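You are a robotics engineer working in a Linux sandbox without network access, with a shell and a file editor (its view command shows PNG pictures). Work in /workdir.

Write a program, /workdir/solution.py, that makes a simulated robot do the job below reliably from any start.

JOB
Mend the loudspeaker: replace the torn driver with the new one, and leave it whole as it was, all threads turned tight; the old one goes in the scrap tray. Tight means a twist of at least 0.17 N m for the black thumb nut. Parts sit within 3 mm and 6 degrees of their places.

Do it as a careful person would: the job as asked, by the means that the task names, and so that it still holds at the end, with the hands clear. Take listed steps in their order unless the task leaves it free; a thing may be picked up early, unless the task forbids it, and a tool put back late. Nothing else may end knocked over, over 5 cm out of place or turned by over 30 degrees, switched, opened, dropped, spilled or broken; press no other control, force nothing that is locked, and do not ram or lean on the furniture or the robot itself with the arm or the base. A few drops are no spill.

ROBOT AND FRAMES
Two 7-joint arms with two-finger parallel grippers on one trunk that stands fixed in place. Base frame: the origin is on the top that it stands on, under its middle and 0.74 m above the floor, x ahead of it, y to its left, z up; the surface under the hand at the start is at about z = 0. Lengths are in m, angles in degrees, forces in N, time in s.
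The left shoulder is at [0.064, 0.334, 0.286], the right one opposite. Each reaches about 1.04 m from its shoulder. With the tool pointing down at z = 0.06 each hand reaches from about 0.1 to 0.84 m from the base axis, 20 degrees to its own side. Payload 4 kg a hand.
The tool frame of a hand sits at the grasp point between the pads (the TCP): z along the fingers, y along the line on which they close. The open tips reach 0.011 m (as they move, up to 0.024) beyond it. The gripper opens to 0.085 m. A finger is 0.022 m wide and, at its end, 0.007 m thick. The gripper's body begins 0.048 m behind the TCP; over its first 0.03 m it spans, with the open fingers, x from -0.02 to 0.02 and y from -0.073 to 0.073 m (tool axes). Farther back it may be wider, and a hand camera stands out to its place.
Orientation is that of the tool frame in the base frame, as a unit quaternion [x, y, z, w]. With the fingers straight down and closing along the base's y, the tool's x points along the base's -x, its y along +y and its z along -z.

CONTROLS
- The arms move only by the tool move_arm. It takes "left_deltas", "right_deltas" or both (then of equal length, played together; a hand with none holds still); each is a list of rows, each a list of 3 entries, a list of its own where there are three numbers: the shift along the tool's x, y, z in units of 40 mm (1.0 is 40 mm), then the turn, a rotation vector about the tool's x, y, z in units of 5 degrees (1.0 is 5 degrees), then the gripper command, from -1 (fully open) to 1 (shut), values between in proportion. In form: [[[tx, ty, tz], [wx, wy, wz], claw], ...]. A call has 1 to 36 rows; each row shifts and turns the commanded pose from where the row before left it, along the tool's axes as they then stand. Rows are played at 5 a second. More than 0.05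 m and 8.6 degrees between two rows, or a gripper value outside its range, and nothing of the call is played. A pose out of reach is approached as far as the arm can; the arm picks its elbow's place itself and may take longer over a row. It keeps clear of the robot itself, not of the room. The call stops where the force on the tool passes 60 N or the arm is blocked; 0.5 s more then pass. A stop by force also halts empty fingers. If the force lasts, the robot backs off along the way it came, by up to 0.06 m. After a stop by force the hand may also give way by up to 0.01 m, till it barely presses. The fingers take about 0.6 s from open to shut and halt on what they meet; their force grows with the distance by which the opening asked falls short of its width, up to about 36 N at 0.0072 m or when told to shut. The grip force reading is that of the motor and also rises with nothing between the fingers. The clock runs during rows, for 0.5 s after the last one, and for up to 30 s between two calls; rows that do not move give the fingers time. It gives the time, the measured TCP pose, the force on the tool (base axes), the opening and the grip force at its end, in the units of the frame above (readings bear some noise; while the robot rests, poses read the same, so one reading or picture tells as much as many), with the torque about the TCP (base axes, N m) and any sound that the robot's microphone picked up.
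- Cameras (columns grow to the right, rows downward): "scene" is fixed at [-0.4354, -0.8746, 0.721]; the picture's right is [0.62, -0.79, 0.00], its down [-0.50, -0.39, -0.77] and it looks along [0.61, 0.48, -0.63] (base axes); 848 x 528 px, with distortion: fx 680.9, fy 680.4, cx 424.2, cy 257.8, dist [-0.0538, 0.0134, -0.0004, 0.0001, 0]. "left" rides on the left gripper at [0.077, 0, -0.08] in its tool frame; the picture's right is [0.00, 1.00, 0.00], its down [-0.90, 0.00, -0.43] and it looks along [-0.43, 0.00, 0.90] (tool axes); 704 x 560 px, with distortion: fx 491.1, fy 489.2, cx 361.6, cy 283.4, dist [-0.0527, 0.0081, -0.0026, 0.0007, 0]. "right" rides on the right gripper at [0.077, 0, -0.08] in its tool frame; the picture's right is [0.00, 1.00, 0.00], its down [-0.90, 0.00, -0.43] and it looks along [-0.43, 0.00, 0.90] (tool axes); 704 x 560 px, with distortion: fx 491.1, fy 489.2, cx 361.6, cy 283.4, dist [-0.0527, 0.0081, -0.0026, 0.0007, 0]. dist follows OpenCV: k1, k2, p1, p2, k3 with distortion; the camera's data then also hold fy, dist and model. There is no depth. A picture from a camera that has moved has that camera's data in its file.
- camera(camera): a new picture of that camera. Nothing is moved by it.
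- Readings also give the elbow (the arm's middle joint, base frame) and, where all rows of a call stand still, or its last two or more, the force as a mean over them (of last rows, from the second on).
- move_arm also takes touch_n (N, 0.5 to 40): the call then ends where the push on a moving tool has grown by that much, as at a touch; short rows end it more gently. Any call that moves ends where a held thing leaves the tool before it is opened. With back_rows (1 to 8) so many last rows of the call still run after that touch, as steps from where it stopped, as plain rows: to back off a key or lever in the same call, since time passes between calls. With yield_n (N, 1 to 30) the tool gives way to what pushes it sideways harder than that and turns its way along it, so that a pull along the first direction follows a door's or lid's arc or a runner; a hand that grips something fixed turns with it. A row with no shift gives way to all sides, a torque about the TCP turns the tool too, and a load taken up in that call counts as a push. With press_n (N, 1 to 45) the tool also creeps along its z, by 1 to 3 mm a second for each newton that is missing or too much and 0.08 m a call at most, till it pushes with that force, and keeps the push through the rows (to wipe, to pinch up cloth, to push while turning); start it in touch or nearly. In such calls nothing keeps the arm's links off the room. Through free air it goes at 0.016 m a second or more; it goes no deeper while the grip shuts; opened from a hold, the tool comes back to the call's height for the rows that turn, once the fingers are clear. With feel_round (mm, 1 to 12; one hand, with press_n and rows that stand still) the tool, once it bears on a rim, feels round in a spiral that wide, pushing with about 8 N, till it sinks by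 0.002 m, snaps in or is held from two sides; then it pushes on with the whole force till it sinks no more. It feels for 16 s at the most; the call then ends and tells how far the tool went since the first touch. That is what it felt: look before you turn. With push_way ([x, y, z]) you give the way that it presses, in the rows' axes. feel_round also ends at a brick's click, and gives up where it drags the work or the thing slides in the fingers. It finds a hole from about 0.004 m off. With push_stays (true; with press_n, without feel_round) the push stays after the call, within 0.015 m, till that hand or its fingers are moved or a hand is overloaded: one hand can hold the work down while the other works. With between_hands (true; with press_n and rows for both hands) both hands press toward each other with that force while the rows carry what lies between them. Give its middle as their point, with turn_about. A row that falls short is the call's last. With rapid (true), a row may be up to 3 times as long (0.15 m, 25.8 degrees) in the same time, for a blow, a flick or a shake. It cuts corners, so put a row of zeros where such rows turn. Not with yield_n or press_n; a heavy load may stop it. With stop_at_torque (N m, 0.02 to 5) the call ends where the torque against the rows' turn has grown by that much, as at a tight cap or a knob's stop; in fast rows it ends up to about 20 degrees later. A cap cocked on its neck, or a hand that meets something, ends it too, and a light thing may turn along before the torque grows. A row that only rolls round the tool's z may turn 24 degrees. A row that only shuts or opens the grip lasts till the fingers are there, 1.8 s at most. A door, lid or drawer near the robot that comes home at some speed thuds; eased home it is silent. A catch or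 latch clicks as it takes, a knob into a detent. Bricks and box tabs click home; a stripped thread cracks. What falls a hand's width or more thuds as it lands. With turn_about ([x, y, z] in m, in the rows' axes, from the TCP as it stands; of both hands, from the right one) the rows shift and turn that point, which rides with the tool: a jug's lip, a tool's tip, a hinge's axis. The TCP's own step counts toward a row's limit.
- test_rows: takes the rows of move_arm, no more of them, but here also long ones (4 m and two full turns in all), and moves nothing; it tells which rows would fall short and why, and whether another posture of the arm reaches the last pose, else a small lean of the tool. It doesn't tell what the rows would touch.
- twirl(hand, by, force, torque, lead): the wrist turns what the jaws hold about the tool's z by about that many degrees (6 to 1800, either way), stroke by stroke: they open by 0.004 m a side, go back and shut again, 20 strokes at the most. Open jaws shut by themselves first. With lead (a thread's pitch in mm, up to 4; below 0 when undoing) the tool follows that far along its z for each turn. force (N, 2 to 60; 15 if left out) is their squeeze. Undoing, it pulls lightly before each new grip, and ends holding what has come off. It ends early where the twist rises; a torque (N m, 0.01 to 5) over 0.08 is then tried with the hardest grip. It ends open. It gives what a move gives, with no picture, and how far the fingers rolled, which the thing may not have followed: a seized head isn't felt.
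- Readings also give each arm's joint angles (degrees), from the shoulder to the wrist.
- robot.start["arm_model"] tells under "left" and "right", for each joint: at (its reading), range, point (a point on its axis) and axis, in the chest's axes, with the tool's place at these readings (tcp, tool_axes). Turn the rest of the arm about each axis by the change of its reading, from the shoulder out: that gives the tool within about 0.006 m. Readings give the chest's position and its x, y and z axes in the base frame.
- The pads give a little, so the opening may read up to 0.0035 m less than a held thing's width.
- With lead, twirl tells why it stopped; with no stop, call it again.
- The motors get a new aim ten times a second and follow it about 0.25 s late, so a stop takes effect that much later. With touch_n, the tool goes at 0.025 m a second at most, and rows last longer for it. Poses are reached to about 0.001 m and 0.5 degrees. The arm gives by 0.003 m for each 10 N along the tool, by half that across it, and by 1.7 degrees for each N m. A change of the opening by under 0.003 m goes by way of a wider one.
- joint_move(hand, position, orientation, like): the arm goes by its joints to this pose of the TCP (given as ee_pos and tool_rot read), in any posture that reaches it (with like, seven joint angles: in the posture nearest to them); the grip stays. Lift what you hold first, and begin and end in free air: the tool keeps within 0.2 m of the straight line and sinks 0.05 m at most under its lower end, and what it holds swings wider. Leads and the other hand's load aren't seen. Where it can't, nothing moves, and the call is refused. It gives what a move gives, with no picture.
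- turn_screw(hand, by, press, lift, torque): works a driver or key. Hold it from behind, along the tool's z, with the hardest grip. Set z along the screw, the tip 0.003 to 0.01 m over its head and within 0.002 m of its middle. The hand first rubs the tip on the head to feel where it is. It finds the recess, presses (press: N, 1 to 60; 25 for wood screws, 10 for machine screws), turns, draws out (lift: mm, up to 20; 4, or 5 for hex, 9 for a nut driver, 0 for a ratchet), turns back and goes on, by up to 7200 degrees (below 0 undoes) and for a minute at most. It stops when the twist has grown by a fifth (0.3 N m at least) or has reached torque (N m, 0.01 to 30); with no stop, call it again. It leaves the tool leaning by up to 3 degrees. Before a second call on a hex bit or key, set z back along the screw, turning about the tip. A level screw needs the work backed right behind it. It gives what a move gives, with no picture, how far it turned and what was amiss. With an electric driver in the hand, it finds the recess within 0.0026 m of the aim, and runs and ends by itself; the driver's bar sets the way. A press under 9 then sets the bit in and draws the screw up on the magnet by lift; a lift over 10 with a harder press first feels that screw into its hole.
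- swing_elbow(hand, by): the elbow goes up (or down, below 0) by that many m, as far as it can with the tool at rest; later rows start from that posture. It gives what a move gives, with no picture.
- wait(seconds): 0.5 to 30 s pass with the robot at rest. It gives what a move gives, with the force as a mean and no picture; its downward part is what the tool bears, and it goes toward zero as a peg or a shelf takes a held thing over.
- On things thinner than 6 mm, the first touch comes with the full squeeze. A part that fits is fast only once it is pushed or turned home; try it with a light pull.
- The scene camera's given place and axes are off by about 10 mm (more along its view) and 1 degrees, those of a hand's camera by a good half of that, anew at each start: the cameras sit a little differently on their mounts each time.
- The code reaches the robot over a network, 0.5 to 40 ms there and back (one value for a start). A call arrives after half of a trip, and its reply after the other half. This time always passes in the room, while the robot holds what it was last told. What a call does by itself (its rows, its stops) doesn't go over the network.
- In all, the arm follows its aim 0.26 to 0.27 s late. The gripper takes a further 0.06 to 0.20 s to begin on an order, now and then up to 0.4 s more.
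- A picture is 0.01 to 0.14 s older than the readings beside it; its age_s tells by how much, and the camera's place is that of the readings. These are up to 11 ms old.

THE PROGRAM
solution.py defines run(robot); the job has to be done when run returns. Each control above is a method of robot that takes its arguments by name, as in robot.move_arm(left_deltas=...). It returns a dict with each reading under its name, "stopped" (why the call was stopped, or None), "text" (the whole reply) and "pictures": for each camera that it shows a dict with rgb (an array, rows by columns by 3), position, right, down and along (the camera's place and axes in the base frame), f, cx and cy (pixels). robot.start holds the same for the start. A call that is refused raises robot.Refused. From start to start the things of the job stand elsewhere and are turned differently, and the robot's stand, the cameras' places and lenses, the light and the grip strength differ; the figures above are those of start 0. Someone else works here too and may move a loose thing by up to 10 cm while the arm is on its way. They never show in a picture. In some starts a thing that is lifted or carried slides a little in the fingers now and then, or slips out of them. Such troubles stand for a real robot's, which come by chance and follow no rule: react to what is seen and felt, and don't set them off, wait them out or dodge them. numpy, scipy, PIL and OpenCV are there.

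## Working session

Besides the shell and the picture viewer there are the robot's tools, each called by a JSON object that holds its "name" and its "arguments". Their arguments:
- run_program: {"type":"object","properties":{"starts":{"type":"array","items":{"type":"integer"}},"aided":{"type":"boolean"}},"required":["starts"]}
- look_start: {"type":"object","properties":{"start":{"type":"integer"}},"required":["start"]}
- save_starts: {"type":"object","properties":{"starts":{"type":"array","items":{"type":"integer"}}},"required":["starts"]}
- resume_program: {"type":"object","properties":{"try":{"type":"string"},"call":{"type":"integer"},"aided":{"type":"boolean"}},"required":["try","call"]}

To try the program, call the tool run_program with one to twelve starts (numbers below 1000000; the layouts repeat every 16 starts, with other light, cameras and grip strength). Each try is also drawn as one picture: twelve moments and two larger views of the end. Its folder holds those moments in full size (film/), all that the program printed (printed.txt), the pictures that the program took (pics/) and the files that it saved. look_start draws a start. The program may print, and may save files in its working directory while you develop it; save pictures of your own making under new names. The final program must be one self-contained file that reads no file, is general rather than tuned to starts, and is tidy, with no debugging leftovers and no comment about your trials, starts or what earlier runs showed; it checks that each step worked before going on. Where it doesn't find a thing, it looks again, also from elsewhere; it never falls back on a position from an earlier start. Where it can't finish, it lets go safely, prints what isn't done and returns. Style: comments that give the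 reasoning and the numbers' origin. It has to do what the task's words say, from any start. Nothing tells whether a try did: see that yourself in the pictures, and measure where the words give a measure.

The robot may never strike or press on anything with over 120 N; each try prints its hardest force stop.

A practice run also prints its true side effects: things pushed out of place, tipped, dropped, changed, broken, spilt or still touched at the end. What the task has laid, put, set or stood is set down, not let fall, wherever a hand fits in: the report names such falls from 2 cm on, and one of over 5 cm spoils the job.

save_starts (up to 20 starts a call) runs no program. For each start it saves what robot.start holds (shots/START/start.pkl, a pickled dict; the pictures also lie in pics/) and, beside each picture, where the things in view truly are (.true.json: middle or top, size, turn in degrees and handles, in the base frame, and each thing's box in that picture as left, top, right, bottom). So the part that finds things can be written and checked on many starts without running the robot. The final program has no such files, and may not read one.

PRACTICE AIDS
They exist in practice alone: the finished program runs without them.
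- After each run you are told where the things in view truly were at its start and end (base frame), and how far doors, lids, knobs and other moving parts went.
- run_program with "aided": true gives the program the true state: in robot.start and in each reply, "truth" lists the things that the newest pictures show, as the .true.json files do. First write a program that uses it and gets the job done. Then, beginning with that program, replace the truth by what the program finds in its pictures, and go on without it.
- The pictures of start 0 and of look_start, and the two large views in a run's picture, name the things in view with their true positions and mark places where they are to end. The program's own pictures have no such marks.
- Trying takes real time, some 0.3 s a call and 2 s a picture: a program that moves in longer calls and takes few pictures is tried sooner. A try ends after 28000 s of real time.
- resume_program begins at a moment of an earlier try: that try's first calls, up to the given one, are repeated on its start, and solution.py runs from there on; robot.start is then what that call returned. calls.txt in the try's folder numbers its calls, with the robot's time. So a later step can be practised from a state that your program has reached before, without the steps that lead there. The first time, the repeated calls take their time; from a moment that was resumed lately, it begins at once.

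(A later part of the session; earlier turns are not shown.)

```bash
cd /workdir; cat dev/src/g_job.py
```

```text
# ---------------------------------------------------------------- the job

ON_TABLE, IN_TRAY, IN_PLACE = "on the table", "in the scrap tray", "in its place"
YAWS = np.arange(0, 360, 5)
TILTS = (0, 6, -6, 12, -12, 18, -18, 24, -24, 30, -30, 36, -36)
STEEP = (42, -42, 48, -48, 54, 60, 66)    # for fallen parts; tilted back more, the camera would touch
# The wrist's torque is read to about 0.01 N m, and free turning takes up to 0.02 of it.
ASKED, TIGHT = 0.17, 0.22
SHORTEST = 30    # stroke that is worth making


class Job(Scout):

    # ---- planning

    def grips_at(self, arm, hold, feet, yaws):
        """The hand's poses with a part's foot at feet, and what speaks against each."""
        poses = arm.unwound(hold.poses(feet, yaws))
        cost = self.cost(arm, raised(poses, hold.sunk), hold.kind.width + SPARE, but=hold.part)
        return poses, cost + 0.3 * arm.strain(hold.hover(poses, np.atleast_2d(feet)[0]))

    def goals(self, part, where):
        """Places for a part's foot, and what speaks against each."""
        if where is ON_TABLE:
            return self.bench.spots(part.kind.upright)
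        foot = np.r_[self.bench.tray[:2], TRAY_FLOOR] if where is IN_TRAY else self.bench.in_cabinet(part.socket)
        return foot[None], np.zeros(1)

    def best_placing(self, arm, hold, goals, yaws):
        """The cost, the pose and the foot of the best way to set a part down."""
        if not len(goals[0]):
            return np.inf, None, None
        feet, yaw = np.repeat(goals[0], len(yaws), 0), np.tile(yaws, len(goals[0]))
        poses, cost = self.grips_at(arm, hold, feet, yaw)
        cost += np.repeat(goals[1], len(yaws))
        if hold.kind.lean % 180 and not feet[:, 2].any():    # it is yet to be swung upright from there
            lying = replace(hold.part, kind=hold.kind)
            cost += np.min([self.grips_at(arm, Hold.planned(lying, tilt, turn), feet, yaw + hold.turn - turn)[1]
                            for tilt, turn in ((-30, 0), (36, 180))], 0)
        return cost.min(), poses[cost.argmin()], feet[cost.argmin()]

    def plan_pick(self, part, where, choices):
        """The best arm and grip to take a part somewhere, of choices (arm, tilt). Returns the
        arm, the hold, the pose that takes it, and the pose and the foot that set it down."""
        if part.kind.lean:
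            return self.plan_righting(part, where)
        goals, best, least = self.goals(part, where), None, np.inf
        for arm, tilt in choices:
            hold = Hold.planned(part, tilt)
            takes, cost = self.grips_at(arm, hold, part.foot, YAWS)
            cost += 1.5 * (arm is not self.busy) + 0.3 * arm.effort(takes)
            if cost.min() >= least:
                continue
            if part.kind is GRILLE and where is IN_PLACE:    # it goes back the way round it was
                puts, more = self.grips_at(arm, hold, goals[0][0], YAWS + self.bench.cabinet[2] - part.yaw)
                cost += more
                put, foot = puts[cost.argmin()], goals[0][0]
            else:
                more, put, foot = self.best_placing(arm, hold, goals, YAWS[::4] if where is ON_TABLE else YAWS)
                cost += more
            if cost.min() < least:
                best, least = (arm, hold, takes[cost.argmin()], put, foot), cost.min()
        if best is None:
            raise NoWay(f"no grip brings {part.name} {where}")
        return best

    def plan_righting(self, part, where):
        """The same for a fallen part, which is gripped across its axis and swung upright. If there
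        is little room for that, it is first moved as it lies; as such it also goes into the tray."""
        kind, goals = part.kind, [goal[:12] for goal in self.goals(part, where)]
        best, least = None, np.inf
        for tilt, arm, turn in product(TILTS + STEEP, self.arms, (0, 180)):
            hold = Hold.planned(part, tilt, turn)
            takes, cost = self.grips_at(arm, hold, part.foot, [part.yaw - turn] if kind.lean % 180 else YAWS)
            cost += 1.5 * (arm is not self.busy)
            if kind.floor + FINGER_HALF * abs(heading(tilt)[1]) > kind.waist:    # the pads would miss the waist
                continue
            for after, price in ((hold.righted(), 0), (hold, (8 + 30 * part.shifts) * (where is ON_TABLE))):
                if min(STEEP) <= after.tilt <= max(STEEP) and cost.min() + price < least:
                    more, put, foot = self.best_placing(arm, after, goals, YAWS[::4])
                    if cost.min() + price + more < least:
                        best, least = (arm, hold, takes[cost.argmin()], put, foot), cost.min() + price + more
        if best is None:
            raise NoWay(f"no grip gets hold of {part.name} as it lies")
        return best

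    def plan_turning(self, nut, choices):
        """The arm, the hold, the yaws and the easiest of them, for strokes that are long and
        easy. In strokes of over 192 degrees the arm swings its elbow far out to help the wrist."""
        seat, best, least = self.bench.in_cabinet(nut.socket), None, np.inf
        for arm, tilt in choices:
            hold = Hold.planned(nut, tilt)
            yaws = bearing(seat[:2] - arm.column) + np.arange(-20, 21) * ROW_TURN
            cost = self.grips_at(arm, hold, seat, yaws)[1] + abs(tilt) / 4 + 0.5 * (arm is not self.busy)
            if not nut.mounted and not arm.hold:
                cost += self.grips_at(arm, hold, nut.foot, YAWS[::2])[1].min()
            for rows in range(6, 25):
                worst = np.lib.stride_tricks.sliding_window_view(cost, rows + 1).max(1) + 80 / rows
                if worst.min() < least:
                    span = slice(worst.argmin(), worst.argmin() + rows + 1)
                    best, least = (arm, hold, yaws[span], yaws[span][cost[span].argmin()]), worst.min()
        if best is None:
            raise NoWay(f"no hand can turn {nut.name}")
        return best

    def stroke_ends(self, arm, hold, yaws):
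        """The least and the greatest of some yaws that the robot says a hand at a nut gets to."""
        foot, ends = hold.part.foot, []
        self.make_room(arm, list(hold.poses(foot, yaws)))
        for side in (yaws[yaws < arm.pose[3] - 1][::-1], yaws[yaws > arm.pose[3] + 1]):
            side = np.r_[arm.pose[3], side]
            for poses in (hold.poses(foot, side), hold.hover(hold.poses(foot, side), foot)):
                crowded = np.flatnonzero(np.isinf(self.crowding(arm, poses, [self.other(arm).pose])))
                for short in (arm.first_short(poses), *crowded[:1]):
                    if short is not None:
                        side = side[:max(short - 1, 1)]
            ends.append(side[-1])
        return ends

    def turning_choices(self):
        return [(arm, tilt) for tilt in (0, 5, -5, 10, -10) for arm in self.arms]

    def ready(self, arm):
        """An arm's camera is measured before the arm first works. Then the plan is made anew."""
        if not arm.mount.any():
            self.calibrate(arm)
            raise Replan("the arm has been elsewhere meanwhile")

    # ---- taking and setting down

    def close_in(self, arm, hold, yaw):
        """From above a part, look at it and bring the open fingers round it."""
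        part, kind = hold.part, hold.kind
        arm.grip(kind.width + SPARE)
        picture = self.look(arm)
        if part.mounted and not self.see_cabinet(picture):
            self.find_cabinet()
            raise Replan("the cabinet was moved")
        # A nut on its stud is best placed by the cabinet, whose long edges fit to 0.1 mm. So
        # is any other part that sits in it too crooked to be recognised. A fallen part may be
        # hidden from here.
        if not (part.mounted and kind is NUT or self.see_part(picture, part) or part.mounted or part.examined):
            self.find_part(part, part.foot)
            raise Replan(f"{part.name} was moved")
        pose = arm.unwound(hold.poses(part.foot, part.yaw - hold.turn if kind.lean % 180 else yaw))[0]
        arm.move(raised(pose, arm.pose[2] - pose[2]))
        arm.move(raised(pose, kind.height - hold.lowest() + 0.005), step=0.02)
        part.handled = True
        if arm.creep(pose[2]):
            arm.blocked.append(pose)
            raise Trouble(f"the fingers met something beside {part.name}")

    def shut(self, arm, part):
        arm.grip(0)
        if not arm.grips(part.kind):
            part.lose(part.foot)
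            raise Trouble(f"the fingers shut to {arm.width:.3f} on {part.name}")

    def draw_out(self, arm, kind, z):
        """Lift a gripped part to where the hand is at height z; False if it holds fast, and then
        the hand is back where it was. The cabinet tips at a pull of 4 N on a stud, and lifts at
        8 N in its middle, where a driver's 1.5 N come on top."""
        pose, force = arm.pose, 2.5 if kind is NUT else 5.5
        stuck = arm.creep(min(pose[2] + 0.004, z), 0.0006, force) or arm.creep(z, 0.0012, force + 0.5)
        if stuck:
            arm.move(pose, step=0.002)
        return not stuck

    def take_up(self, arm, hold):
        """Lift the gripped part; False if it holds fast."""
        part, kind, pose = hold.part, hold.kind, arm.pose
        foot = (part.foot - arm.place) @ arm.axes * (1, 0, 1)    # the fingers centre it
        arm.hold = Hold(part, kind, foot, hold.tilt, part.yaw - arm.measured()[3] if kind is GRILLE else hold.turn)
        if part.mounted and not self.draw_out(arm, kind, pose[2] + kind.entry - kind.seat + 0.004):
            arm.hold = None
            return False
        above = hold.hover(pose, part.foot)
        part.lose(part.foot)
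        self.bench.refresh()
        arm.move(above, step=0.01)
        self.look(arm)
        return True

    def locate(self, part):
        """Find a part if it was lost, and stand it up if it has fallen over and is no scrap."""
        for _ in range(6):
            if part.foot is None and not self.holder(part):
                self.find_part(part, part.last)
            if not part.kind.lean or part is self.bench.torn:
                return
            self.put(self.holder(part) or self.pick(part, ON_TABLE, []), ON_TABLE)
        raise Trouble(f"{part.name} does not stand up")

    def pick(self, part, where, choices):
        def go():
            if part.kind.lean and where is IN_PLACE:
                raise Trouble(f"{part.name} has fallen over")
            arm, hold, take, put, foot = self.plan_pick(part, where, choices)
            self.ready(arm)
            above = hold.hover(take, part.foot)
            self.travel(arm, above, [take, *self.route(arm, above, hold.hover(put, foot)), put])
            self.close_in(arm, hold, take[3])
            return arm, hold, put[4] != take[4]
        arm, hold, swung = persist(go)
        self.shut(arm, part)
        if not self.take_up(arm, hold):
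            raise Trouble(f"{part.name} is stuck")
        part.shifts = part.shifts + 1 if part.kind.lean and not swung else 0
        if swung:
            arm.hold = arm.hold.righted()
            part.kind = arm.hold.kind
        return arm

    def aim(self, arm, where, foot, yaw):
        """Look at the held part and at its goal; returns the foot and the yaw for it now."""
        bench, hold, picture = self.bench, arm.hold, self.look(arm)
        if where is ON_TABLE:
            patch = np.concatenate([circle(share * hold.kind.radius, 0, foot[:2]) for share in (0.4, 0.8, 1.2)])
            odd = picture.red | picture.wood | picture.yellow | (picture.darkness(151) > 0.45)
            if hold.sure and picture.sample(odd, patch).mean() > 0.1:
                bench.shunned.append(foot)
                raise Replan("something is on that spot")
            return foot, yaw
        # The finger ends clear what lies under them by 3 mm, but by only 1.7 round the ring.
        if where is IN_PLACE and (not hold.sure or hold.sunk > (0.0015 if hold.kind is RING else 0.0023)):
            raise NoWay(f"{hold.part.name} has slid in the fingers")
        if not (self.see_tray if where is IN_TRAY else self.see_cabinet)(picture):
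            (self.find_tray if where is IN_TRAY else self.find_cabinet)()
            raise Replan("the goal was moved")
        if hold.kind is GRILLE:
            yaw = bench.cabinet[2] - hold.turn
        return self.goals(hold.part, where)[0][0], yaw

    def seat(self, arm, foot, yaw):
        """Lower the held part into its place in the cabinet; returns where its foot is."""
        hold, kind = arm.hold, arm.hold.kind
        depth = kind.entry - kind.seat
        for count in range(6):
            arm.move(raised(arm.unwound(hold.poses(foot, yaw))[0], depth + 0.005), step=0.015)
            foot, yaw = self.aim(arm, IN_PLACE, foot, yaw)
            pose = arm.unwound(hold.poses(foot, yaw))[0]
            arm.move(raised(pose, depth + 0.003))
            # A part that catches stays too high by half of depth or more, or by 7 mm.
            enough = pose[2] + min(depth / 3, 0.003)
            if not arm.creep(pose[2] - 0.006):
                raise Trouble(f"nothing bears {hold.part.name} in its place")
            # The arm lands within 1 mm, which is often too much for a nut but seldom for the rest.
            if arm.place[2] > enough and (kind is NUT or count > 1):
                arm.feel_round()
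            if arm.place[2] < enough or not self.draw_out(arm, kind, pose[2] + depth + 0.004):
                return foot
        raise Trouble(f"{hold.part.name} will not go in")

    def lower(self, arm, where, yaws=YAWS):
        """Carry the held part to its goal and lower it till it rests there; returns its foot."""
        hold = arm.hold

        def go():
            tried = YAWS[::4] if where is ON_TABLE else yaws
            if hold.kind is GRILLE and where is IN_PLACE:
                tried = [self.bench.cabinet[2] - hold.turn]
            cost, pose, foot = self.best_placing(arm, hold, self.goals(hold.part, where), tried)
            if np.isinf(cost):
                raise NoWay(f"{hold.part.name} cannot be set down {where} in this grip")
            self.travel(arm, hold.hover(pose, foot), [pose])
            foot, yaw = self.aim(arm, where, foot, pose[3])
            if where is IN_PLACE:
                return self.seat(arm, foot, yaw)
            pose = arm.unwound(hold.poses(foot, yaw))[0]
            doubt = 0.003 + hold.sunk if hold.sure else 0.015
            arm.move(raised(pose, doubt + 0.005), step=0.015)
            if arm.creep(pose[2] - doubt - 0.003) and arm.place[2] < pose[2] + doubt:
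                return foot
            self.bench.shunned.append(foot)
            arm.move(hold.hover(pose, foot), step=0.01)
            raise Replan("the part does not rest where it should")
        return persist(go)

    def let_go(self, arm, foot, mounted):
        part, turn = arm.hold.part, arm.hold.turn
        part.foot, part.yaw, part.mounted = foot, arm.measured()[3] + turn, mounted
        arm.hold = None
        self.bench.refresh()

    def put(self, arm, where):
        """Set the held part down, let go, and see that it is there."""
        hold, part = arm.hold, arm.hold.part
        foot = self.lower(arm, where)
        self.let_go(arm, foot, where is IN_PLACE)
        arm.grip(part.kind.width + SPARE)
        arm.move(hold.hover(arm.pose, foot), step=0.01)
        picture = self.look(arm)
        if part.mounted and self.see_cabinet(picture):
            foot = part.foot
        seen = not part.kind.lean and self.see_part(picture, part)    # one that leans may roll on
        if where is IN_PLACE and not (seen and length(part.foot - foot) < 0.002):
            raise Trouble(f"{part.name} is not seen {where}")
        if not seen:
            self.find_part(part, foot)
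        if where is IN_TRAY and self.bench.ground(part.foot) != TRAY_FLOOR:
            raise Trouble(f"{part.name} is not seen {where}")

    def holder(self, part):
        return next((arm for arm in self.arms if arm.hold and arm.hold.part is part), None)

    def bring(self, part, where):
        """Take a part somewhere, by way of the table if no one grip will do for both ends."""
        choices = [(arm, tilt) for tilt in TILTS for arm in self.arms]
        for _ in range(4):
            self.locate(part)
            if where is ON_TABLE and part.foot is not None and part.foot[2] == 0:
                return
            try:
                self.put(self.holder(part) or self.pick(part, where, choices), where)
                if where is not ON_TABLE:
                    return
            except NoWay:
                if part.foot is not None:
                    self.bench.shunned.append(part.foot)
                self.put(self.holder(part) or self.pick(part, ON_TABLE, choices), ON_TABLE)
        raise NoWay(f"no grip brings {part.name} {where}")

    # ---- the nuts

    def sweep(self, arm, hold, yaw):
        """The poses that take the hand round a nut to some yaw."""
        count = int(abs(yaw - arm.pose[3]) / (ROW_TURN + 0.1)) + 1
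        return hold.poses(hold.part.foot, np.linspace(arm.pose[3], yaw, count + 1)[1:])

    def stroke(self, arm, hold, yaw, **options):
        """Turn a gripped nut till the hand has some yaw; True if a torque ended the stroke."""
        nut, before = hold.part, arm.measured()[3]
        poses = self.sweep(arm, hold, yaw)
        poses[:, 2] = arm.pose[2] + PITCH * (poses[:, 3] - arm.pose[3]) / 360
        stopped = arm.play([arm.pose, *poses], **options)
        nut.undone += arm.measured()[3] - before
        if abs(arm.torque) < 0.06:    # the cabinet creeps a little; follow it, but never drag it
            nut.foot[:2] += 0.3 * (arm.place - arm.pose[:3])[:2]
        return stopped

    def regrip(self, arm, hold, yaw):
        """Let go of a nut, turn the hand to some yaw, and grip the nut again."""
        arm.grip(NUT.width + 0.008)
        arm.move(*self.sweep(arm, hold, yaw))
        self.shut(arm, hold.part)

    def grip_nut(self, nut):
        """Grip a nut on its stud; returns the arm, the hold and the yaws at a stroke's ends."""
        def go():
            arm, hold, yaws, easiest = self.plan_turning(nut, self.turning_choices())
            self.ready(arm)
            pose = hold.poses(nut.foot, easiest)[0]
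            self.travel(arm, hold.hover(pose, nut.foot), [pose])
            low, high = self.stroke_ends(arm, hold, yaws)
            if high - low < SHORTEST:
                arm.refuse([pose], "the hand cannot turn there")
            self.close_in(arm, hold, easiest)
            return arm, hold, low, high
        arm, *rest = persist(go)
        self.shut(arm, nut)
        return arm, *rest

    def spin_off(self, arm, hold, low, high):
        """Seen from above, a nut comes off as the yaw grows. Past its thread it only spins."""
        nut = hold.part
        while nut.undone < (NUT_TURNS + 4) * 360:
            self.stroke(arm, hold, high)
            if nut.undone > NUT_TURNS * 360 + 120 and self.take_up(arm, hold):
                return
            self.regrip(arm, hold, low)
        nut.undone = NUT_TURNS * 360
        raise Trouble(f"{nut.name} does not come off")

    def unscrew(self, nut):
        self.locate(nut)
        if nut.mounted:
            self.spin_off(*self.grip_nut(nut))
        self.bring(nut, ON_TABLE)

    def spin_on(self, arm, hold, low, high):
        """Turn a gripped nut till it is tight; False if it never gets so, or does far too soon.

        Long strokes take it to 60 degrees before its seat. There its torque grows by 0.006 N m
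        a degree, so from then on the steps are as short as the torque that is missing asks.
        Weak fingers slip over the knurl before TIGHT. The readings then fall between the
        torque's peaks, so the longer that goes on, the less they need to be over ASKED."""
        nut, twist, most, past = hold.part, 0.0, 0.0, 0.0
        while most < np.interp(past, (40, 60, 200), (TIGHT, ASKED + 0.025, ASKED + 0.01)):
            if nut.undone < -2 * 360:
                return False
            if arm.pose[3] - low < 4:
                self.regrip(arm, hold, high)
            by, before = np.clip((TIGHT + 0.03 - twist) / 0.01, 4, 24), nut.undone
            if nut.undone - 60 > by and twist < 0.1:
                stopped = self.stroke(arm, hold, max(arm.pose[3] - nut.undone + 60, low), stop_at_torque=0.25)
            else:
                stopped = self.stroke(arm, hold, max(arm.pose[3] - by, low))
            past += (before - nut.undone) * (most > 0.12)
            twist = 0.1 if stopped else arm.twist()
            most = max(most, twist)
        return nut.undone + past < 360

    def set_on(self, nut):
        """Put a nut on its stud and keep hold of it; returns the same as grip_nut."""
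        arm = self.holder(nut)
        if not arm:
            if nut.foot[2] > 0:
                self.bring(nut, ON_TABLE)
            arm, hold, *_ = self.plan_turning(nut, self.turning_choices())
            self.pick(nut, IN_PLACE, [(arm, hold.tilt)])
        try:
            _, hold, yaws, _ = self.plan_turning(nut, [(arm, arm.hold.tilt)])
            foot = self.lower(arm, IN_PLACE, yaws[len(yaws) // 3:])
        except NoWay:
            self.put(arm, ON_TABLE)
            raise
        held = arm.hold
        self.let_go(arm, foot, True)
        nut.undone = NUT_TURNS * 360
        low, high = self.stroke_ends(arm, hold, yaws)
        # The first stroke is made before the fingers let go, so that the thread has the nut.
        self.stroke(arm, held, low, stop_at_torque=0.25)
        if high - low < SHORTEST:
            raise Trouble(f"the hand cannot turn {nut.name} in this grip")
        self.regrip(arm, hold, high)
        return arm, hold, low, high

    def screw_on(self, nut):
        self.locate(nut)
        nut.undone = min(nut.undone, NUT_TURNS * 360)
        arm, hold, low, high = self.grip_nut(nut) if nut.mounted else self.set_on(nut)
        if not self.spin_on(arm, hold, low, high):
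            turned, nut.undone = NUT_TURNS * 360 - nut.undone, max(nut.undone, 0)
            self.regrip(arm, hold, low)
            self.spin_off(arm, hold, low, high)
            raise Trouble(f"{nut.name} was not tight on its seat after {turned:.0f} degrees")
        arm.grip(NUT.width + SPARE)
        self.rise(arm, arm.pose[2] + 0.035)

    # ---- all in order

    def recover(self, height=0.2):
        """Open the fingers that carry nothing, so that they lift nothing, and draw back."""
        for arm in self.arms:
            if arm.hold and (arm.hold.part.mounted or not arm.grips(arm.hold.kind)):
                arm.hold.part.last, arm.hold = arm.place, None
            if not arm.hold and arm.opening == 0:
                arm.grip(min(arm.width + SPARE, FULL_OPENING))
            self.rise(arm, height)

    def steps(self):
        bench = self.bench
        return [("find the things", self.survey),
                *((f"take off {nut.name}", partial(self.unscrew, nut)) for nut in bench.nuts),
                *((f"put {part.name} {where}", partial(self.bring, part, where)) for part, where in (
                    (bench.grille, ON_TABLE), (bench.ring, ON_TABLE), (bench.torn, IN_TRAY),
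                    (bench.new, IN_PLACE), (bench.ring, IN_PLACE), (bench.grille, IN_PLACE))),
                *((f"screw on {nut.name}", partial(self.screw_on, nut)) for nut in bench.nuts)]

    def mend(self):
        steps = self.steps()
        for number, (name, step) in enumerate(steps):
            if not self.attempt(name, step):
                print("Not done:", "; ".join(name for name, _ in steps[number:]))
                break
        else:
            print("The loudspeaker is mended.")
        self.attempt("take the hands away", self.stand_back)

    def attempt(self, name, step):
        for count in range(8):
            for arm in self.arms:
                arm.refused.clear()
            try:
                if count:
                    self.recover()
                step()
                return True
            except (Trouble, self.robot.Refused) as trouble:
                print(f"Trying to {name}: {trouble}")
        return False

    def stand_back(self):
        self.recover()
        for arm in self.arms:
            if arm.hold:
                self.put(arm, ON_TABLE)
        self.recover(0.26)


def run(robot):
    Job(robot).mend()
```

```bash
cd /workdir; cat dev/src/c_arm.py dev/src/e_pilot.py
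```

```text
# ---------------------------------------------------------------- the arms

# Link lengths are those of robot.start["arm_model"]. The elbow folds till the wrist is 0.243
# from the shoulder and stretches till it is 0.735; a few mm of that are left unused.
SHOULDER_Z, UPPER_ARM, FOREARM, HAND = 0.2858, 0.4208, 0.3143, 0.3095
NEAREST, FARTHEST = 0.250, 0.730
COLUMNS = {"left": np.array([0.06, 0.33]), "right": np.array([0.06, -0.33])}
CAMERA = np.array([0.077, 0, -0.0795])
CAMERA_AXES = np.array([[0, -0.903, -0.43], [1, 0, 0], [0, -0.43, 0.903]])
# Radii of balls that hold an arm: four each along upper arm, forearm and hand, and the camera.
BALLS = np.array([46, 46, 46, 70, 46, 46, 46, 50, 50, 60, 75, 60, 40]) / 1000
FULL_OPENING, FINGER_HALF = 0.085, 0.011
SPARE = 0.012    # how much wider than a part the fingers open for it
ROW_TURN = 8.0   # a row may turn the tool by 8.6 degrees


def finger_end(opening):
    """How far the finger ends stand beyond the TCP; they swing on links of 57 mm."""
    return np.sqrt(0.0571 ** 2 - (opening / 2 - 0.0049) ** 2) - 0.0334


def hand_pieces(opening):
    """The hand as convex pieces in the tool frame; the two fingers come first."""
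    end, inner, knuckle = finger_end(opening), opening / 2, 0.0635 + 0.13 * opening
    across = np.linspace(-FINGER_HALF, FINGER_HALF, 5)
    finger = np.concatenate([block(across, (inner, inner + thick), end - up) for up, thick in
                             ((0, 0.007), (0.007, 0.0075), (0.015, 0.0115), (0.026, 0.014), (0.038, 0.014))])
    # A link's outer face gets points 1 cm apart, so that no corner of a thing passes between.
    links = np.concatenate([block(np.linspace(-half, half, 5), out, z) for half, out, z in
                            np.linspace((0.014, inner + 0.027, end - 0.04), (0.02, knuckle, -0.05), 5)]
                           + [block((-0.014, 0.014), inner - 0.004, end - 0.04),
                              block((-0.02, 0.02), 0.01, -0.05), block((-0.02, 0.02), (0.01, knuckle), -0.085)])
    body = np.r_[block((0.065, 0.1), (-0.02, 0, 0.02), (-0.08, -0.115)),   # the camera
                 block(-0.058, (-0.025, 0.025), (-0.085, -0.122)),         # the cable box
                 block(0.085, (-0.047, 0, 0.047), (-0.145, -0.17)),        # the wrist's own camera
                 np.concatenate([circle(0.046, -up, count=8) for up in (0.1, 0.17, 0.24, HAND)])]
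    return [finger, finger * (1, -1, 1), links, links * (1, -1, 1), body]


def placed(points, poses):
    """Points of the tool frame in the base frame, for each of some poses."""
    return np.einsum("pij,nj->pni", down(poses[:, 3], poses[:, 4]), points) + poses[:, None, :3]


def raised(pose, by):
    return pose + np.array([0, 0, by, 0, 0])


def poses_with(point, at, yaw, tilt):
    """The poses that bring a point of the tool frame to at."""
    yaw, tilt = np.broadcast_arrays(np.atleast_1d(yaw), tilt)
    return np.c_[at - (down(yaw, tilt) @ np.asarray(point)[..., None])[..., 0], yaw, tilt]


@dataclass
class Hold:
    """How a part sits in the fingers: its foot in the tool frame, the tool's tilt at which it
    rests as its kind does, and its yaw less the tool's."""
    part: Part
    kind: Kind
    foot: np.ndarray
    tilt: float
    turn: float
    sunk: float = 0.0    # how much deeper than planned it sits
    sure: bool = True    # False if it was not recognised in the last picture

    @classmethod
    def planned(cls, part, tilt, turn=0.0):
        """A tilted finger's corner dips, so it grips higher; but at least the part's top 5 mm."""
        kind = part.kind
        grip = np.clip(kind.floor + FINGER_HALF * abs(np.sin(np.radians(tilt))), kind.grip, kind.height - 0.005)
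        return cls(part, kind, UP * finger_end(kind.width) - down(0, tilt).T @ UP * grip, tilt, turn)

    def righted(self):
        """The same grip on a fallen part, swung about the line on which the fingers close."""
        kind = self.kind.righted()
        tilt = self.tilt + (self.kind.lean - kind.lean) * np.sign(heading(self.turn)[0])
        waist = self.foot + self.axes() @ UP * self.kind.waist
        return Hold(self.part, kind, waist - down(0, tilt).T @ UP * kind.waist, tilt, self.turn)

    def lowest(self):
        """The height of the fingers' lowest corner above the part's foot."""
        return ((hand_pieces(self.kind.width)[0] - self.foot) @ self.axes())[:, 2].min()

    def axes(self):
        return down(0, self.tilt).T @ spin(self.turn)

    def poses(self, foot, yaw):
        return poses_with(self.foot, foot, yaw, self.tilt)

    def hover(self, poses, foot):
        """The poses from which a part is looked at: with the fingers well above it, and over the
        cabinet high enough for it to pass the nuts, whose tops are at 0.125 at the most."""
        return raised(poses, max(0.035, self.kind.height - self.lowest() + 0.012, (0.13 - foot[2]) * (foot[2] > 0.04)))

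    def points(self):
        kind = self.kind
        return drum(kind.radius, 0, kind.height)[::4] @ self.axes().T + self.foot


def fit_hold(picture, hold, tool, place):
    """Correct a hold by a picture of the fingers; False if the part isn't seen in them."""
    kind = hold.kind
    middle = UP * kind.grip    # if it turns in the fingers, it does so about this point

    def pose(values):
        axes = tool @ down(0, values[3]).T @ spin(values[4])
        return axes, place + tool @ values[:3] - axes @ middle

    guess = np.r_[hold.foot + hold.axes() @ middle, hold.tilt, hold.turn]
    # A nut's outline tells its tilt from its distance too poorly for both to be left open.
    loose = np.array([0.003, 0.0005, 0.003, 0.7 if kind is NUT else 2, 3 if kind is GRILLE else 1e-6])
    best, share = None, 0
    if kind is GRILLE:
        match = match_dots(picture, *pose(guess), 0.015)
        if match is not None:
            best, share = fit_dots(picture, pose, guess, loose, *match[2:]), 1
    else:
        for z, x, _ in block((0, 0.004, -0.004, 0.008), (0, 0.004, -0.004), 0):    # it may have slid
            values, fits = fit([picture], kind.outlines, pose, guess + (x, 0, z, 0, 0), loose, 10)
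            if fits > share + 0.05:
                best, share = values, fits
            if share > 0.8:
                break
    if share < FITS:
        return False
    hold.tilt, hold.turn = best[3:]
    hold.foot = best[:3] - hold.axes() @ middle
    hold.sunk = max(Hold.planned(hold.part, hold.tilt).lowest() - hold.lowest(), 0)
    return True


class Arm:
    """One arm. The robot takes steps from the pose that it was last told, which it does not
    report; aim is the estimate of it, kept true by the readings after each free move."""

    def __init__(self, robot, side):
        self.robot, self.side, self.column = robot, side, COLUMNS[side]
        self.hand = 1 if side == "right" else -1    # the arms' joints turn in mirror image
        self.mount = np.zeros(6)                    # the camera's true seat, once measured
        self.tone = None                            # the table's warmth in that camera
        self.bias = np.zeros(3)                     # what the hand's place is more than it reads
        self.hold = None
        self.refused = []                           # poses that are out of reach for now
        self.blocked = []                           # poses that it met something on the way to
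        self.read(robot.start)
        self.opening = min(self.width, FULL_OPENING)
        self.resync()

    def read(self, reply):
        self.place = np.array(reply[self.side + "_ee_pos"]) + self.bias
        self.axes = Rotation.from_quat(reply[self.side + "_tool_rot"]).as_matrix()
        self.width = reply[self.side + "_gripper_width"]
        self.joints = np.array(reply[self.side + "_joint angles"])
        self.elbow = np.array(reply[self.side + "_elbow"])
        self.force = np.array(reply[self.side + "_ft_force"])
        self.torque = reply[self.side + "_wrist_torque"][2]

    def read_camera(self, data):
        """The hand's place reads up to 1.5 mm off, alike for all poses near each other, but the
        place that comes with its camera's picture does not."""
        seen = np.c_[data["right"], data["down"], data["along"]] @ CAMERA_AXES.T
        self.axes = Rotation.from_matrix(seen).as_matrix()
        change = data["position"] - self.axes @ CAMERA - self.place
        self.bias, self.place, self.aim = self.bias + change, self.place + change, (self.aim[0] + change, self.aim[1])

    def measured(self):
        """The pose as read; of its yaws, 360 apart, the one that fits the last joint."""
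        rough = bearing(self.place[:2] - self.column) + self.hand * self.joints[6]
        yaw = rough + wrap(bearing(self.axes[:, 1]) + 90 - rough)
        return np.r_[self.place, yaw, np.degrees(np.arctan2(self.axes[:2, 2] @ heading(yaw), -self.axes[2, 2]))]

    def resync(self):
        self.pose, self.aim, self.trust = self.measured(), (self.place, self.axes), 1.0

    def outward(self, poses):
        return bearing(poses[..., :2] - self.column)

    def unwound(self, poses):
        """The same poses with the yaws that the last joint reaches from its middle."""
        poses = np.array(poses, float)
        poses[..., 3] = self.outward(poses) + wrap(poses[..., 3] - self.outward(poses))
        return poses

    def links(self, poses):
        """Shoulder, elbow (on top), wrist and TCP for each pose."""
        shoulder = np.r_[self.column, SHOULDER_Z]
        reach = poses[:, :3] - HAND * down(poses[:, 3], poses[:, 4])[:, :, 2] - shoulder
        span, out = length(reach), length(reach[:, :2])
        lift = np.arctan2(reach[:, 2], out) + np.arccos(np.clip(
            (span ** 2 + UPPER_ARM ** 2 - FOREARM ** 2) / (2 * span * UPPER_ARM), -1, 1))
        elbow = UPPER_ARM * np.c_[reach[:, :2] * (np.cos(lift) / out)[:, None], np.sin(lift)]
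        return np.stack([0 * reach, elbow, reach, poses[:, :3] - shoulder], 1) + shoulder

    def bones(self, poses):
        """For each pose, the middles of BALLS."""
        links, share = self.links(poses), np.linspace(0.25, 1, 4)[:, None]
        along = links[:, :-1, None] * (1 - share) + links[:, 1:, None] * share
        return np.concatenate([along.reshape(len(poses), 12, 3), placed(CAMERA[None] - UP * 0.03, poses)], 1)

    def strain(self, poses):
        """0 for poses that are easy for the arm, about 1 near its limits and inf beyond."""
        shoulder, elbow, wrist, tcp = np.moveaxis(self.links(poses), 1, 0)
        span = length(wrist - shoulder)
        bend = np.degrees(np.arccos(np.clip(((wrist - elbow) * (tcp - wrist)).sum(1) / FOREARM / HAND, -1, 1)))
        roll = np.abs(wrap(poses[:, 3] - self.outward(poses)))
        cost = (np.maximum(0.30 - span, 0) / 0.05 + np.maximum(span - 0.705, 0) / 0.025
                + np.maximum(25 - bend, 0) / 15 + (roll / 190) ** 4 + (poses[:, 4] / 30) ** 2)
        # The wrist bends by 117 degrees at most and rolls by 175, some of which a tilt uses up.
        able = ((span > NEAREST) & (span < FARTHEST) & (bend > 10) & (bend < 112)
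                & (roll < 161 - np.abs(poses[:, 4])) & (np.abs(self.outward(poses)) < 150))
        for shunned, price in ((self.refused, 5), (self.blocked, np.inf)):
            for pose in shunned:
                apart = length(np.c_[(poses - pose)[:, :3] / 0.06, wrap((poses - pose)[:, 3:]) / (40, 12)])
                cost += np.where(apart < 0.1, price, 0) + 3 * np.exp(-apart ** 2)
        return np.where(able, cost, np.inf)

    def refuse(self, poses, reason):
        self.refused += poses
        raise Replan(reason)

    def effort(self, poses):
        return 2 * length(poses[:, :3] - self.pose[:3]) + np.abs(poses[:, 3] - self.pose[3]) / 400

    def within_reach(self, poses):
        """The poses, raised or lowered as far as the elbow's range asks."""
        wrist = self.links(poses)[:, 2]
        out, high = length(wrist[:, :2] - self.column), wrist[:, 2] - SHOULDER_Z
        lowest = np.where(out < NEAREST + 0.01, np.sqrt(np.maximum((NEAREST + 0.01) ** 2 - out ** 2, 0)), -1)
        highest = np.sqrt(np.maximum((FARTHEST - 0.001) ** 2 - out ** 2, 0))
        return poses + np.outer(np.clip(high, lowest, highest) - high, np.eye(5)[2])

    def rows(self, poses, most=np.inf):
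        """What a row would have to turn by more than most is left to the rows after it."""
        rows, (place, axes) = [], self.aim
        claw = float(np.clip(1 - 2 * self.opening / FULL_OPENING, -1, 1))
        for pose in poses:
            turn = Rotation.from_matrix(axes.T @ down(pose[3], pose[4])).as_rotvec(degrees=True)
            turn /= max(length(turn) / most, 1)
            rows.append([np.round(axes.T @ (pose[:3] - place) / 0.04, 6).tolist(),
                         np.round(turn / 5, 6).tolist(), claw])
            place, axes = pose[:3], axes @ Rotation.from_rotvec(turn, degrees=True).as_matrix()
        return rows

    def first_short(self, poses):
        """The number of the first pose that the robot says it would not reach, or None."""
        reply = self.robot.test_rows(**{self.side + "_deltas": self.rows(poses)})
        short = re.search(r"fall short\D*(\d+)", reply["text"])
        return int(short.group(1)) - 1 if short else None

    def play(self, poses, **options):
        """One row for each pose. True if the touch or torque that options ask for ended it."""
        for first in range(0, len(poses), 36):
            chunk = poses[first:first + 36]
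            reply = self.robot.move_arm(**{self.side + "_deltas": self.rows(chunk, 8.55)}, **options)
            self.read(reply)
            if reply["stopped"]:
                self.resync()
                if "left the tool" in reply["stopped"]:
                    raise Dropped("it left the fingers")
                if "asked" not in reply["stopped"] and "feel_round" not in options:
                    self.blocked.append(self.pose)
                    raise Trouble(reply["stopped"])
                if "touch_n" in options:    # the aim stays on the rows' line, which is upright
                    self.pose = np.r_[chunk[-1][:2], self.place[2], chunk[-1][3:]]
                    self.aim = self.pose[:3], down(*self.pose[3:])
                return True
            self.pose = np.array(chunk[-1])
            self.aim = self.pose[:3], down(*self.pose[3:])
        return False

    def astray(self):
        """Whether the hand is farther from its aim than loads and the last mm explain."""
        return (length(self.place - self.aim[0]) > 0.007
                or Rotation.from_matrix(self.aim[1].T @ self.axes).magnitude() > np.radians(3))

    def steps(self, corners, step, turn=ROW_TURN):
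        """Poses through some corners; the first one only takes up the error of the aim."""
        poses, last = [self.pose], self.pose
        for corner in corners:
            change = corner - last
            count = int(max(length(change[:3]) / step, length(change[3:]) / turn) - 1e-6) + 1
            poses += [last + change * (k + 1) / count for k in range(count)]
            last = corner
        return poses

    def move(self, *corners, step=0.04):
        """Go through free air, and rest long enough for a sharp, true picture."""
        self.play(self.steps(corners, step) + [corners[-1]] * 2)
        if self.astray():
            self.play([corners[-1]] * 4)
        if self.astray() and length(self.force) < 8:    # nothing holds it, so the aim may be wrong
            self.resync()
            self.play(self.steps(corners[-1:], 0.01) + [corners[-1]] * 2)
        if self.astray():
            self.resync()
            raise Trouble(f"the {self.side} arm fell short")
        # Each move ends a fresh half mm off, so a reading counts fully only after a stop.
        place, axes = self.aim
        error = Rotation.from_matrix(axes.T @ self.axes).as_rotvec()
        self.aim = (place + self.trust * (self.place - place),
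                    axes @ Rotation.from_rotvec(self.trust * error).as_matrix())
        self.trust = max(0.3, self.trust / (1 + self.trust))

    def creep(self, z, step=0.0012, force=3.0):
        """Go straight up or down to height z; True if the tool met something on the way.
        A stop comes 0.26 s late, so rows of 1.2 mm add some 5 N to the force."""
        return self.play(self.steps([raised(self.pose, z - self.pose[2])], step), touch_n=force)

    def feel_round(self):
        """Press lightly down and circle, till what bears on a rim sinks into its hole."""
        self.play([self.pose] * 2, press_n=5, feel_round=4, push_way=(-UP @ self.aim[1]).tolist())
        self.resync()

    def twist(self):
        """The torque about the upright. A reading scatters by 0.025 N m, so one that may be
        more than scatter is checked by five more."""
        readings = [self.torque]
        while len(readings) < 6 and abs(readings[0]) > 0.08:
            self.read(self.robot.wait(seconds=0.5))
            readings.append(self.torque)
        return abs(np.mean(readings))

    def grip(self, opening):
        if abs(opening - self.opening) > 1e-4:
            self.opening = opening
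            self.aim, aim = (self.pose[:3], down(*self.pose[3:])), self.aim
            self.play([self.pose])    # a row of zeros lasts till the fingers are there
            self.aim = aim

    def grips(self, kind):
        return self.opening == 0 and -0.004 < self.width - kind.width < 0.003

    def raise_elbow(self, drift):
        """An elbow that has drifted sideways sweeps over things; on top it is out of the way."""
        if length(self.elbow - self.links(self.pose[None])[0, 1]) > drift:
            self.read(self.robot.swing_elbow(hand=self.side, by=0.4))
            self.resync()

    def standing(self, radius, angle, z):
        """Poses with the hand upright and the wrist unrolled, by their place round the column."""
        radius, angle, z = np.broadcast_arrays(radius, angle, z)
        return np.c_[self.column + radius[:, None] * heading(angle), z, angle, 0 * z]

    def untwist(self):
        """Turn the first and the third joint against each other, which moves only the upright
        upper arm, till the third is at its middle."""
        self.read(self.robot.joint_move(
            hand=self.side, position=(self.place - self.bias).tolist(),
            orientation=Rotation.from_matrix(self.axes).as_quat().tolist(),
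            like=[self.hand * float(self.outward(self.pose)), 0, 0, 90, 0, 90, 0]))
        self.resync()

    def covers(self):
        """The arm's links as convex pieces, to be left out of other cameras' pictures."""
        joints = [np.r_[self.column, 0.06], np.r_[self.column, SHOULDER_Z], self.elbow,
                  self.place - HAND * self.axes[:, 2], self.place - 0.08 * self.axes[:, 2]]
        ball = np.concatenate([circle(np.cos(a), np.sin(a), count=10) for a in np.radians([-60, -20, 20, 60])])
        return [np.r_[a + radius * ball, b + radius * ball]
                for a, b, radius in zip(joints, joints[1:], (0.06, 0.075, 0.07, 0.09))]


# ---------------------------------------------------------------- getting about

def persist(action):
    """Plan and try an action until the robot agrees that its poses are in reach."""
    for _ in range(25):
        try:
            return action()
        except Replan:
            pass
    raise NoWay("no arm gets there")


class Pilot:
    """Takes the hands from place to place, clear of the things and of each other."""

    def __init__(self, robot):
        self.robot = robot
        self.arms = [Arm(robot, side) for side in COLUMNS]
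        self.busy = None    # the arm that moved last
        self.bench = Bench([arm.place[:2] for arm in self.arms]
                           + [np.array(robot.start["pictures"]["scene"]["position"][:2])])

    def other(self, arm):
        return self.arms[arm is self.arms[0]]

    def cost(self, arm, poses, opening, **options):
        """What speaks against each pose: the arm's strain, the hand or the elbow being near
        things, and the arm being near the pole or the other arm's shoulder."""
        cost = arm.strain(poses)
        able = np.isfinite(cost)
        links = arm.links(poses[able])
        apart = length(links[:, 2, :2] - self.other(arm).column)
        cost[able] += (self.bench.hazard(poses[able], opening, **options)
                       + self.bench.walled(links) + (np.maximum(0.25 - apart, 0) / 0.1) ** 2
                       + (np.maximum(0.17 - from_pole(arm.bones(poses[able])).min(1), 0) / 0.06) ** 2)
        return cost

    def crowding(self, arm, poses, others):
        """The cost of an arm's nearness, at each pose, to the other arm at any of its poses."""
        own, theirs = arm.bones(np.array(poses)), self.other(arm).bones(np.array(others))
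        gaps = np.min([cKDTree(theirs[:, k]).query(own)[0] - radius for k, radius in enumerate(BALLS)], 0) - BALLS
        return np.where(gaps.min(1) > 0.012, ((np.maximum(0.15 - gaps, 0) / 0.05) ** 2).mean(1), np.inf)

    def route(self, arm, start, goal, others=()):
        """The way up, round the arm's column and down again, no higher than it has to be, and
        clear of the other arm if that has to stay in some poses."""
        def polar(pose):
            outward = arm.outward(pose)
            return np.r_[length(pose[:2] - arm.column), outward, pose[2], pose[3] - outward, pose[4]]

        apart = length(goal[:3] - start[:3])
        share = np.linspace(0, 1, int(max(apart / 0.025, length(goal[3:] - start[3:]) / 6)) + 2)[:, None]
        # The hand turns in the middle of the way, since there may be little room at its ends.
        late = np.clip(1.5 * share - 0.25, 0, 1)
        radius, angle, z, roll, tilt = (polar(start) + np.c_[share, share, share, late, late]
                                        * (polar(goal) - polar(start))).T
        swell = np.minimum(1.3 * np.sin(np.pi * share[:, 0]), 1)
        load = arm.hold.points() if arm.hold else None
        venture = 1.5 * self.bench.beyond([start, goal]).max()
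        best, least = None, np.inf
        # At 0.2 the hand passes over cabinet and nuts. A load is carried as low as it can be.
        for height in (0, *[max(start[2], goal[2])] * bool(arm.hold), 0.2, 0.26, HIGH)[int(apart > 0.03):]:
            for bulge in (0, 0.06, -0.06, 0.12, -0.12, 0.2, -0.2):
                detour, out = 4 * height + 5 * abs(bulge), radius + bulge * swell
                if detour >= least or out.min() < min(radius.min(), 0.15):
                    continue
                way = arm.within_reach(np.c_[arm.column + out[:, None] * heading(angle),
                                             np.maximum(z, height), roll + angle, tilt])
                hazard = self.bench.hazard(way, arm.width, load=load, venture=venture)
                if others:
                    hazard += self.crowding(arm, way, others)
                if np.isinf(hazard[0]):    # it has to get away from where it is
                    hazard[:np.isfinite(hazard).argmax()] = 5
                cost = hazard + 0.3 * np.minimum(arm.strain(way), 20) + self.bench.walled(arm.links(way))
                if detour + (cost.max() + cost.mean()) / 2 < least:
                    best, least = [*way, way[-1], goal], detour + (cost.max() + cost.mean()) / 2
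        if best is None:
            arm.refuse([goal], "no way is clear")
        return [best[0], *best]    # the doubled poses keep the arm from cutting the corners

    def drive(self, arm, way, onward=()):
        """Go along a way, if it and the poses that are to follow are in reach."""
        legs = [leg for leg in (way, list(onward)) if leg]
        rows = [(leg[k], leg[-1]) for leg in legs
                for k in np.unique(np.linspace(0, len(leg) - 1, 36 // len(legs)).astype(int))]
        short = arm.first_short([pose for pose, _ in rows])
        if short is not None:
            arm.refuse(rows[short], "the robot would fall short")
        arm.trust = 1.0    # a small error in the aim's axes adds up over a long way
        beyond = self.bench.beyond(way)
        sure = np.r_[beyond > beyond[0] + 0.005, True].argmax()    # the rest is gone by touch
        # The arm picks its elbow's place itself. Where a wall may be near, it is watched closely.
        stage = 10 if self.bench.room(arm.links(np.array(way))[:, 1]).min() < 0.25 else sure
        try:
            for first in range(0, sure, stage):
                arm.move(*way[:sure][first:first + stage])
                arm.raise_elbow(0.04 if self.bench.room(arm.elbow) < 0.15 else 0.1)
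            # Loads and scatter make up 4 N at the most.
            if length(arm.force) > 10 or (way[sure:] and arm.play(arm.steps(way[sure:], 0.002), touch_n=4)):
                raise Trouble(f"the {arm.side} hand touches something")
        except Dropped:
            raise
        except Trouble:
            arm.blocked.append(way[-1])
            arm.resync()
            arm.raise_elbow(0.04)
            gone = length(np.array(way)[:, :3] - arm.place).argmin()
            arm.move(*way[gone::-1][:6])
            raise

    def make_room(self, arm, poses):
        """Take the other arm aside if these poses come near it; False if it finds no place."""
        idle = self.other(arm)
        angle, radius, z = block(np.arange(-120, 121, 10), (0.24, 0.31, 0.38, 0.46, 0.55), (HIGH, 0.42)).T
        stands = np.r_[[idle.pose], idle.standing(radius, angle, z)]
        crowding = self.crowding(idle, stands, poses)
        if crowding[0] < 0.2:
            return True
        cost = self.cost(idle, stands, idle.width, venture=0 if idle.blocked else 0.12)
        cost = 0.5 * cost + 2 * crowding + 0.3 * idle.effort(stands)
        cost[0] = min(cost[0], 2 * crowding[0] + 3) - 0.5
        for index in np.argsort(cost)[:25]:
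            if cost[index] < cost[0]:
                with suppress(Replan):
                    self.drive(idle, self.route(idle, idle.pose, stands[index], [arm.pose]))
                    return True
        return np.isfinite(cost[0])

    def folded(self, arm):
        """A pose close by in which the upper arm stands upright."""
        poses = arm.standing(FOREARM, arm.outward(arm.pose) + np.arange(-60, 61, 15), SHOULDER_Z + UPPER_ARM - HAND)
        return poses[(self.cost(arm, poses, arm.width, venture=0.12) + arm.effort(poses)).argmin()]

    def travel(self, arm, goal, onward=()):
        """Go to goal, with the other arm out of the way of that and of the poses to follow."""
        # Working close to its column, an arm may end up with two joints half a turn round,
        # near their ends. From there much is out of its reach.
        if abs(arm.joints[2]) > 100 and length(goal[:3] - arm.pose[:3]) > 0.08:
            with suppress(Replan, self.robot.Refused):
                self.go(arm, self.folded(arm))
                arm.untwist()
        self.go(arm, goal, onward)

    def go(self, arm, goal, onward=()):
        def drive_to(pose, then=()):
            self.drive(arm, self.route(arm, arm.pose, pose, [self.other(arm).pose]), then)

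        def has_room():
            return self.make_room(arm, [*self.route(arm, arm.pose, goal)[3:], *onward])
        if not has_room():
            with suppress(Replan):    # this arm may itself be what bars the other's way
                drive_to(self.folded(arm))
            if not has_room():
                arm.refuse([goal], "the other arm is in the way")
        drive_to(goal, onward)
        self.busy = arm

    def rise(self, arm, z):
        """Go straight up to height z, or as far as the arm reaches."""
        if arm.pose[2] < z:
            arm.move(arm.within_reach(raised(arm.pose, z - arm.pose[2])[None])[0], step=0.02)
```

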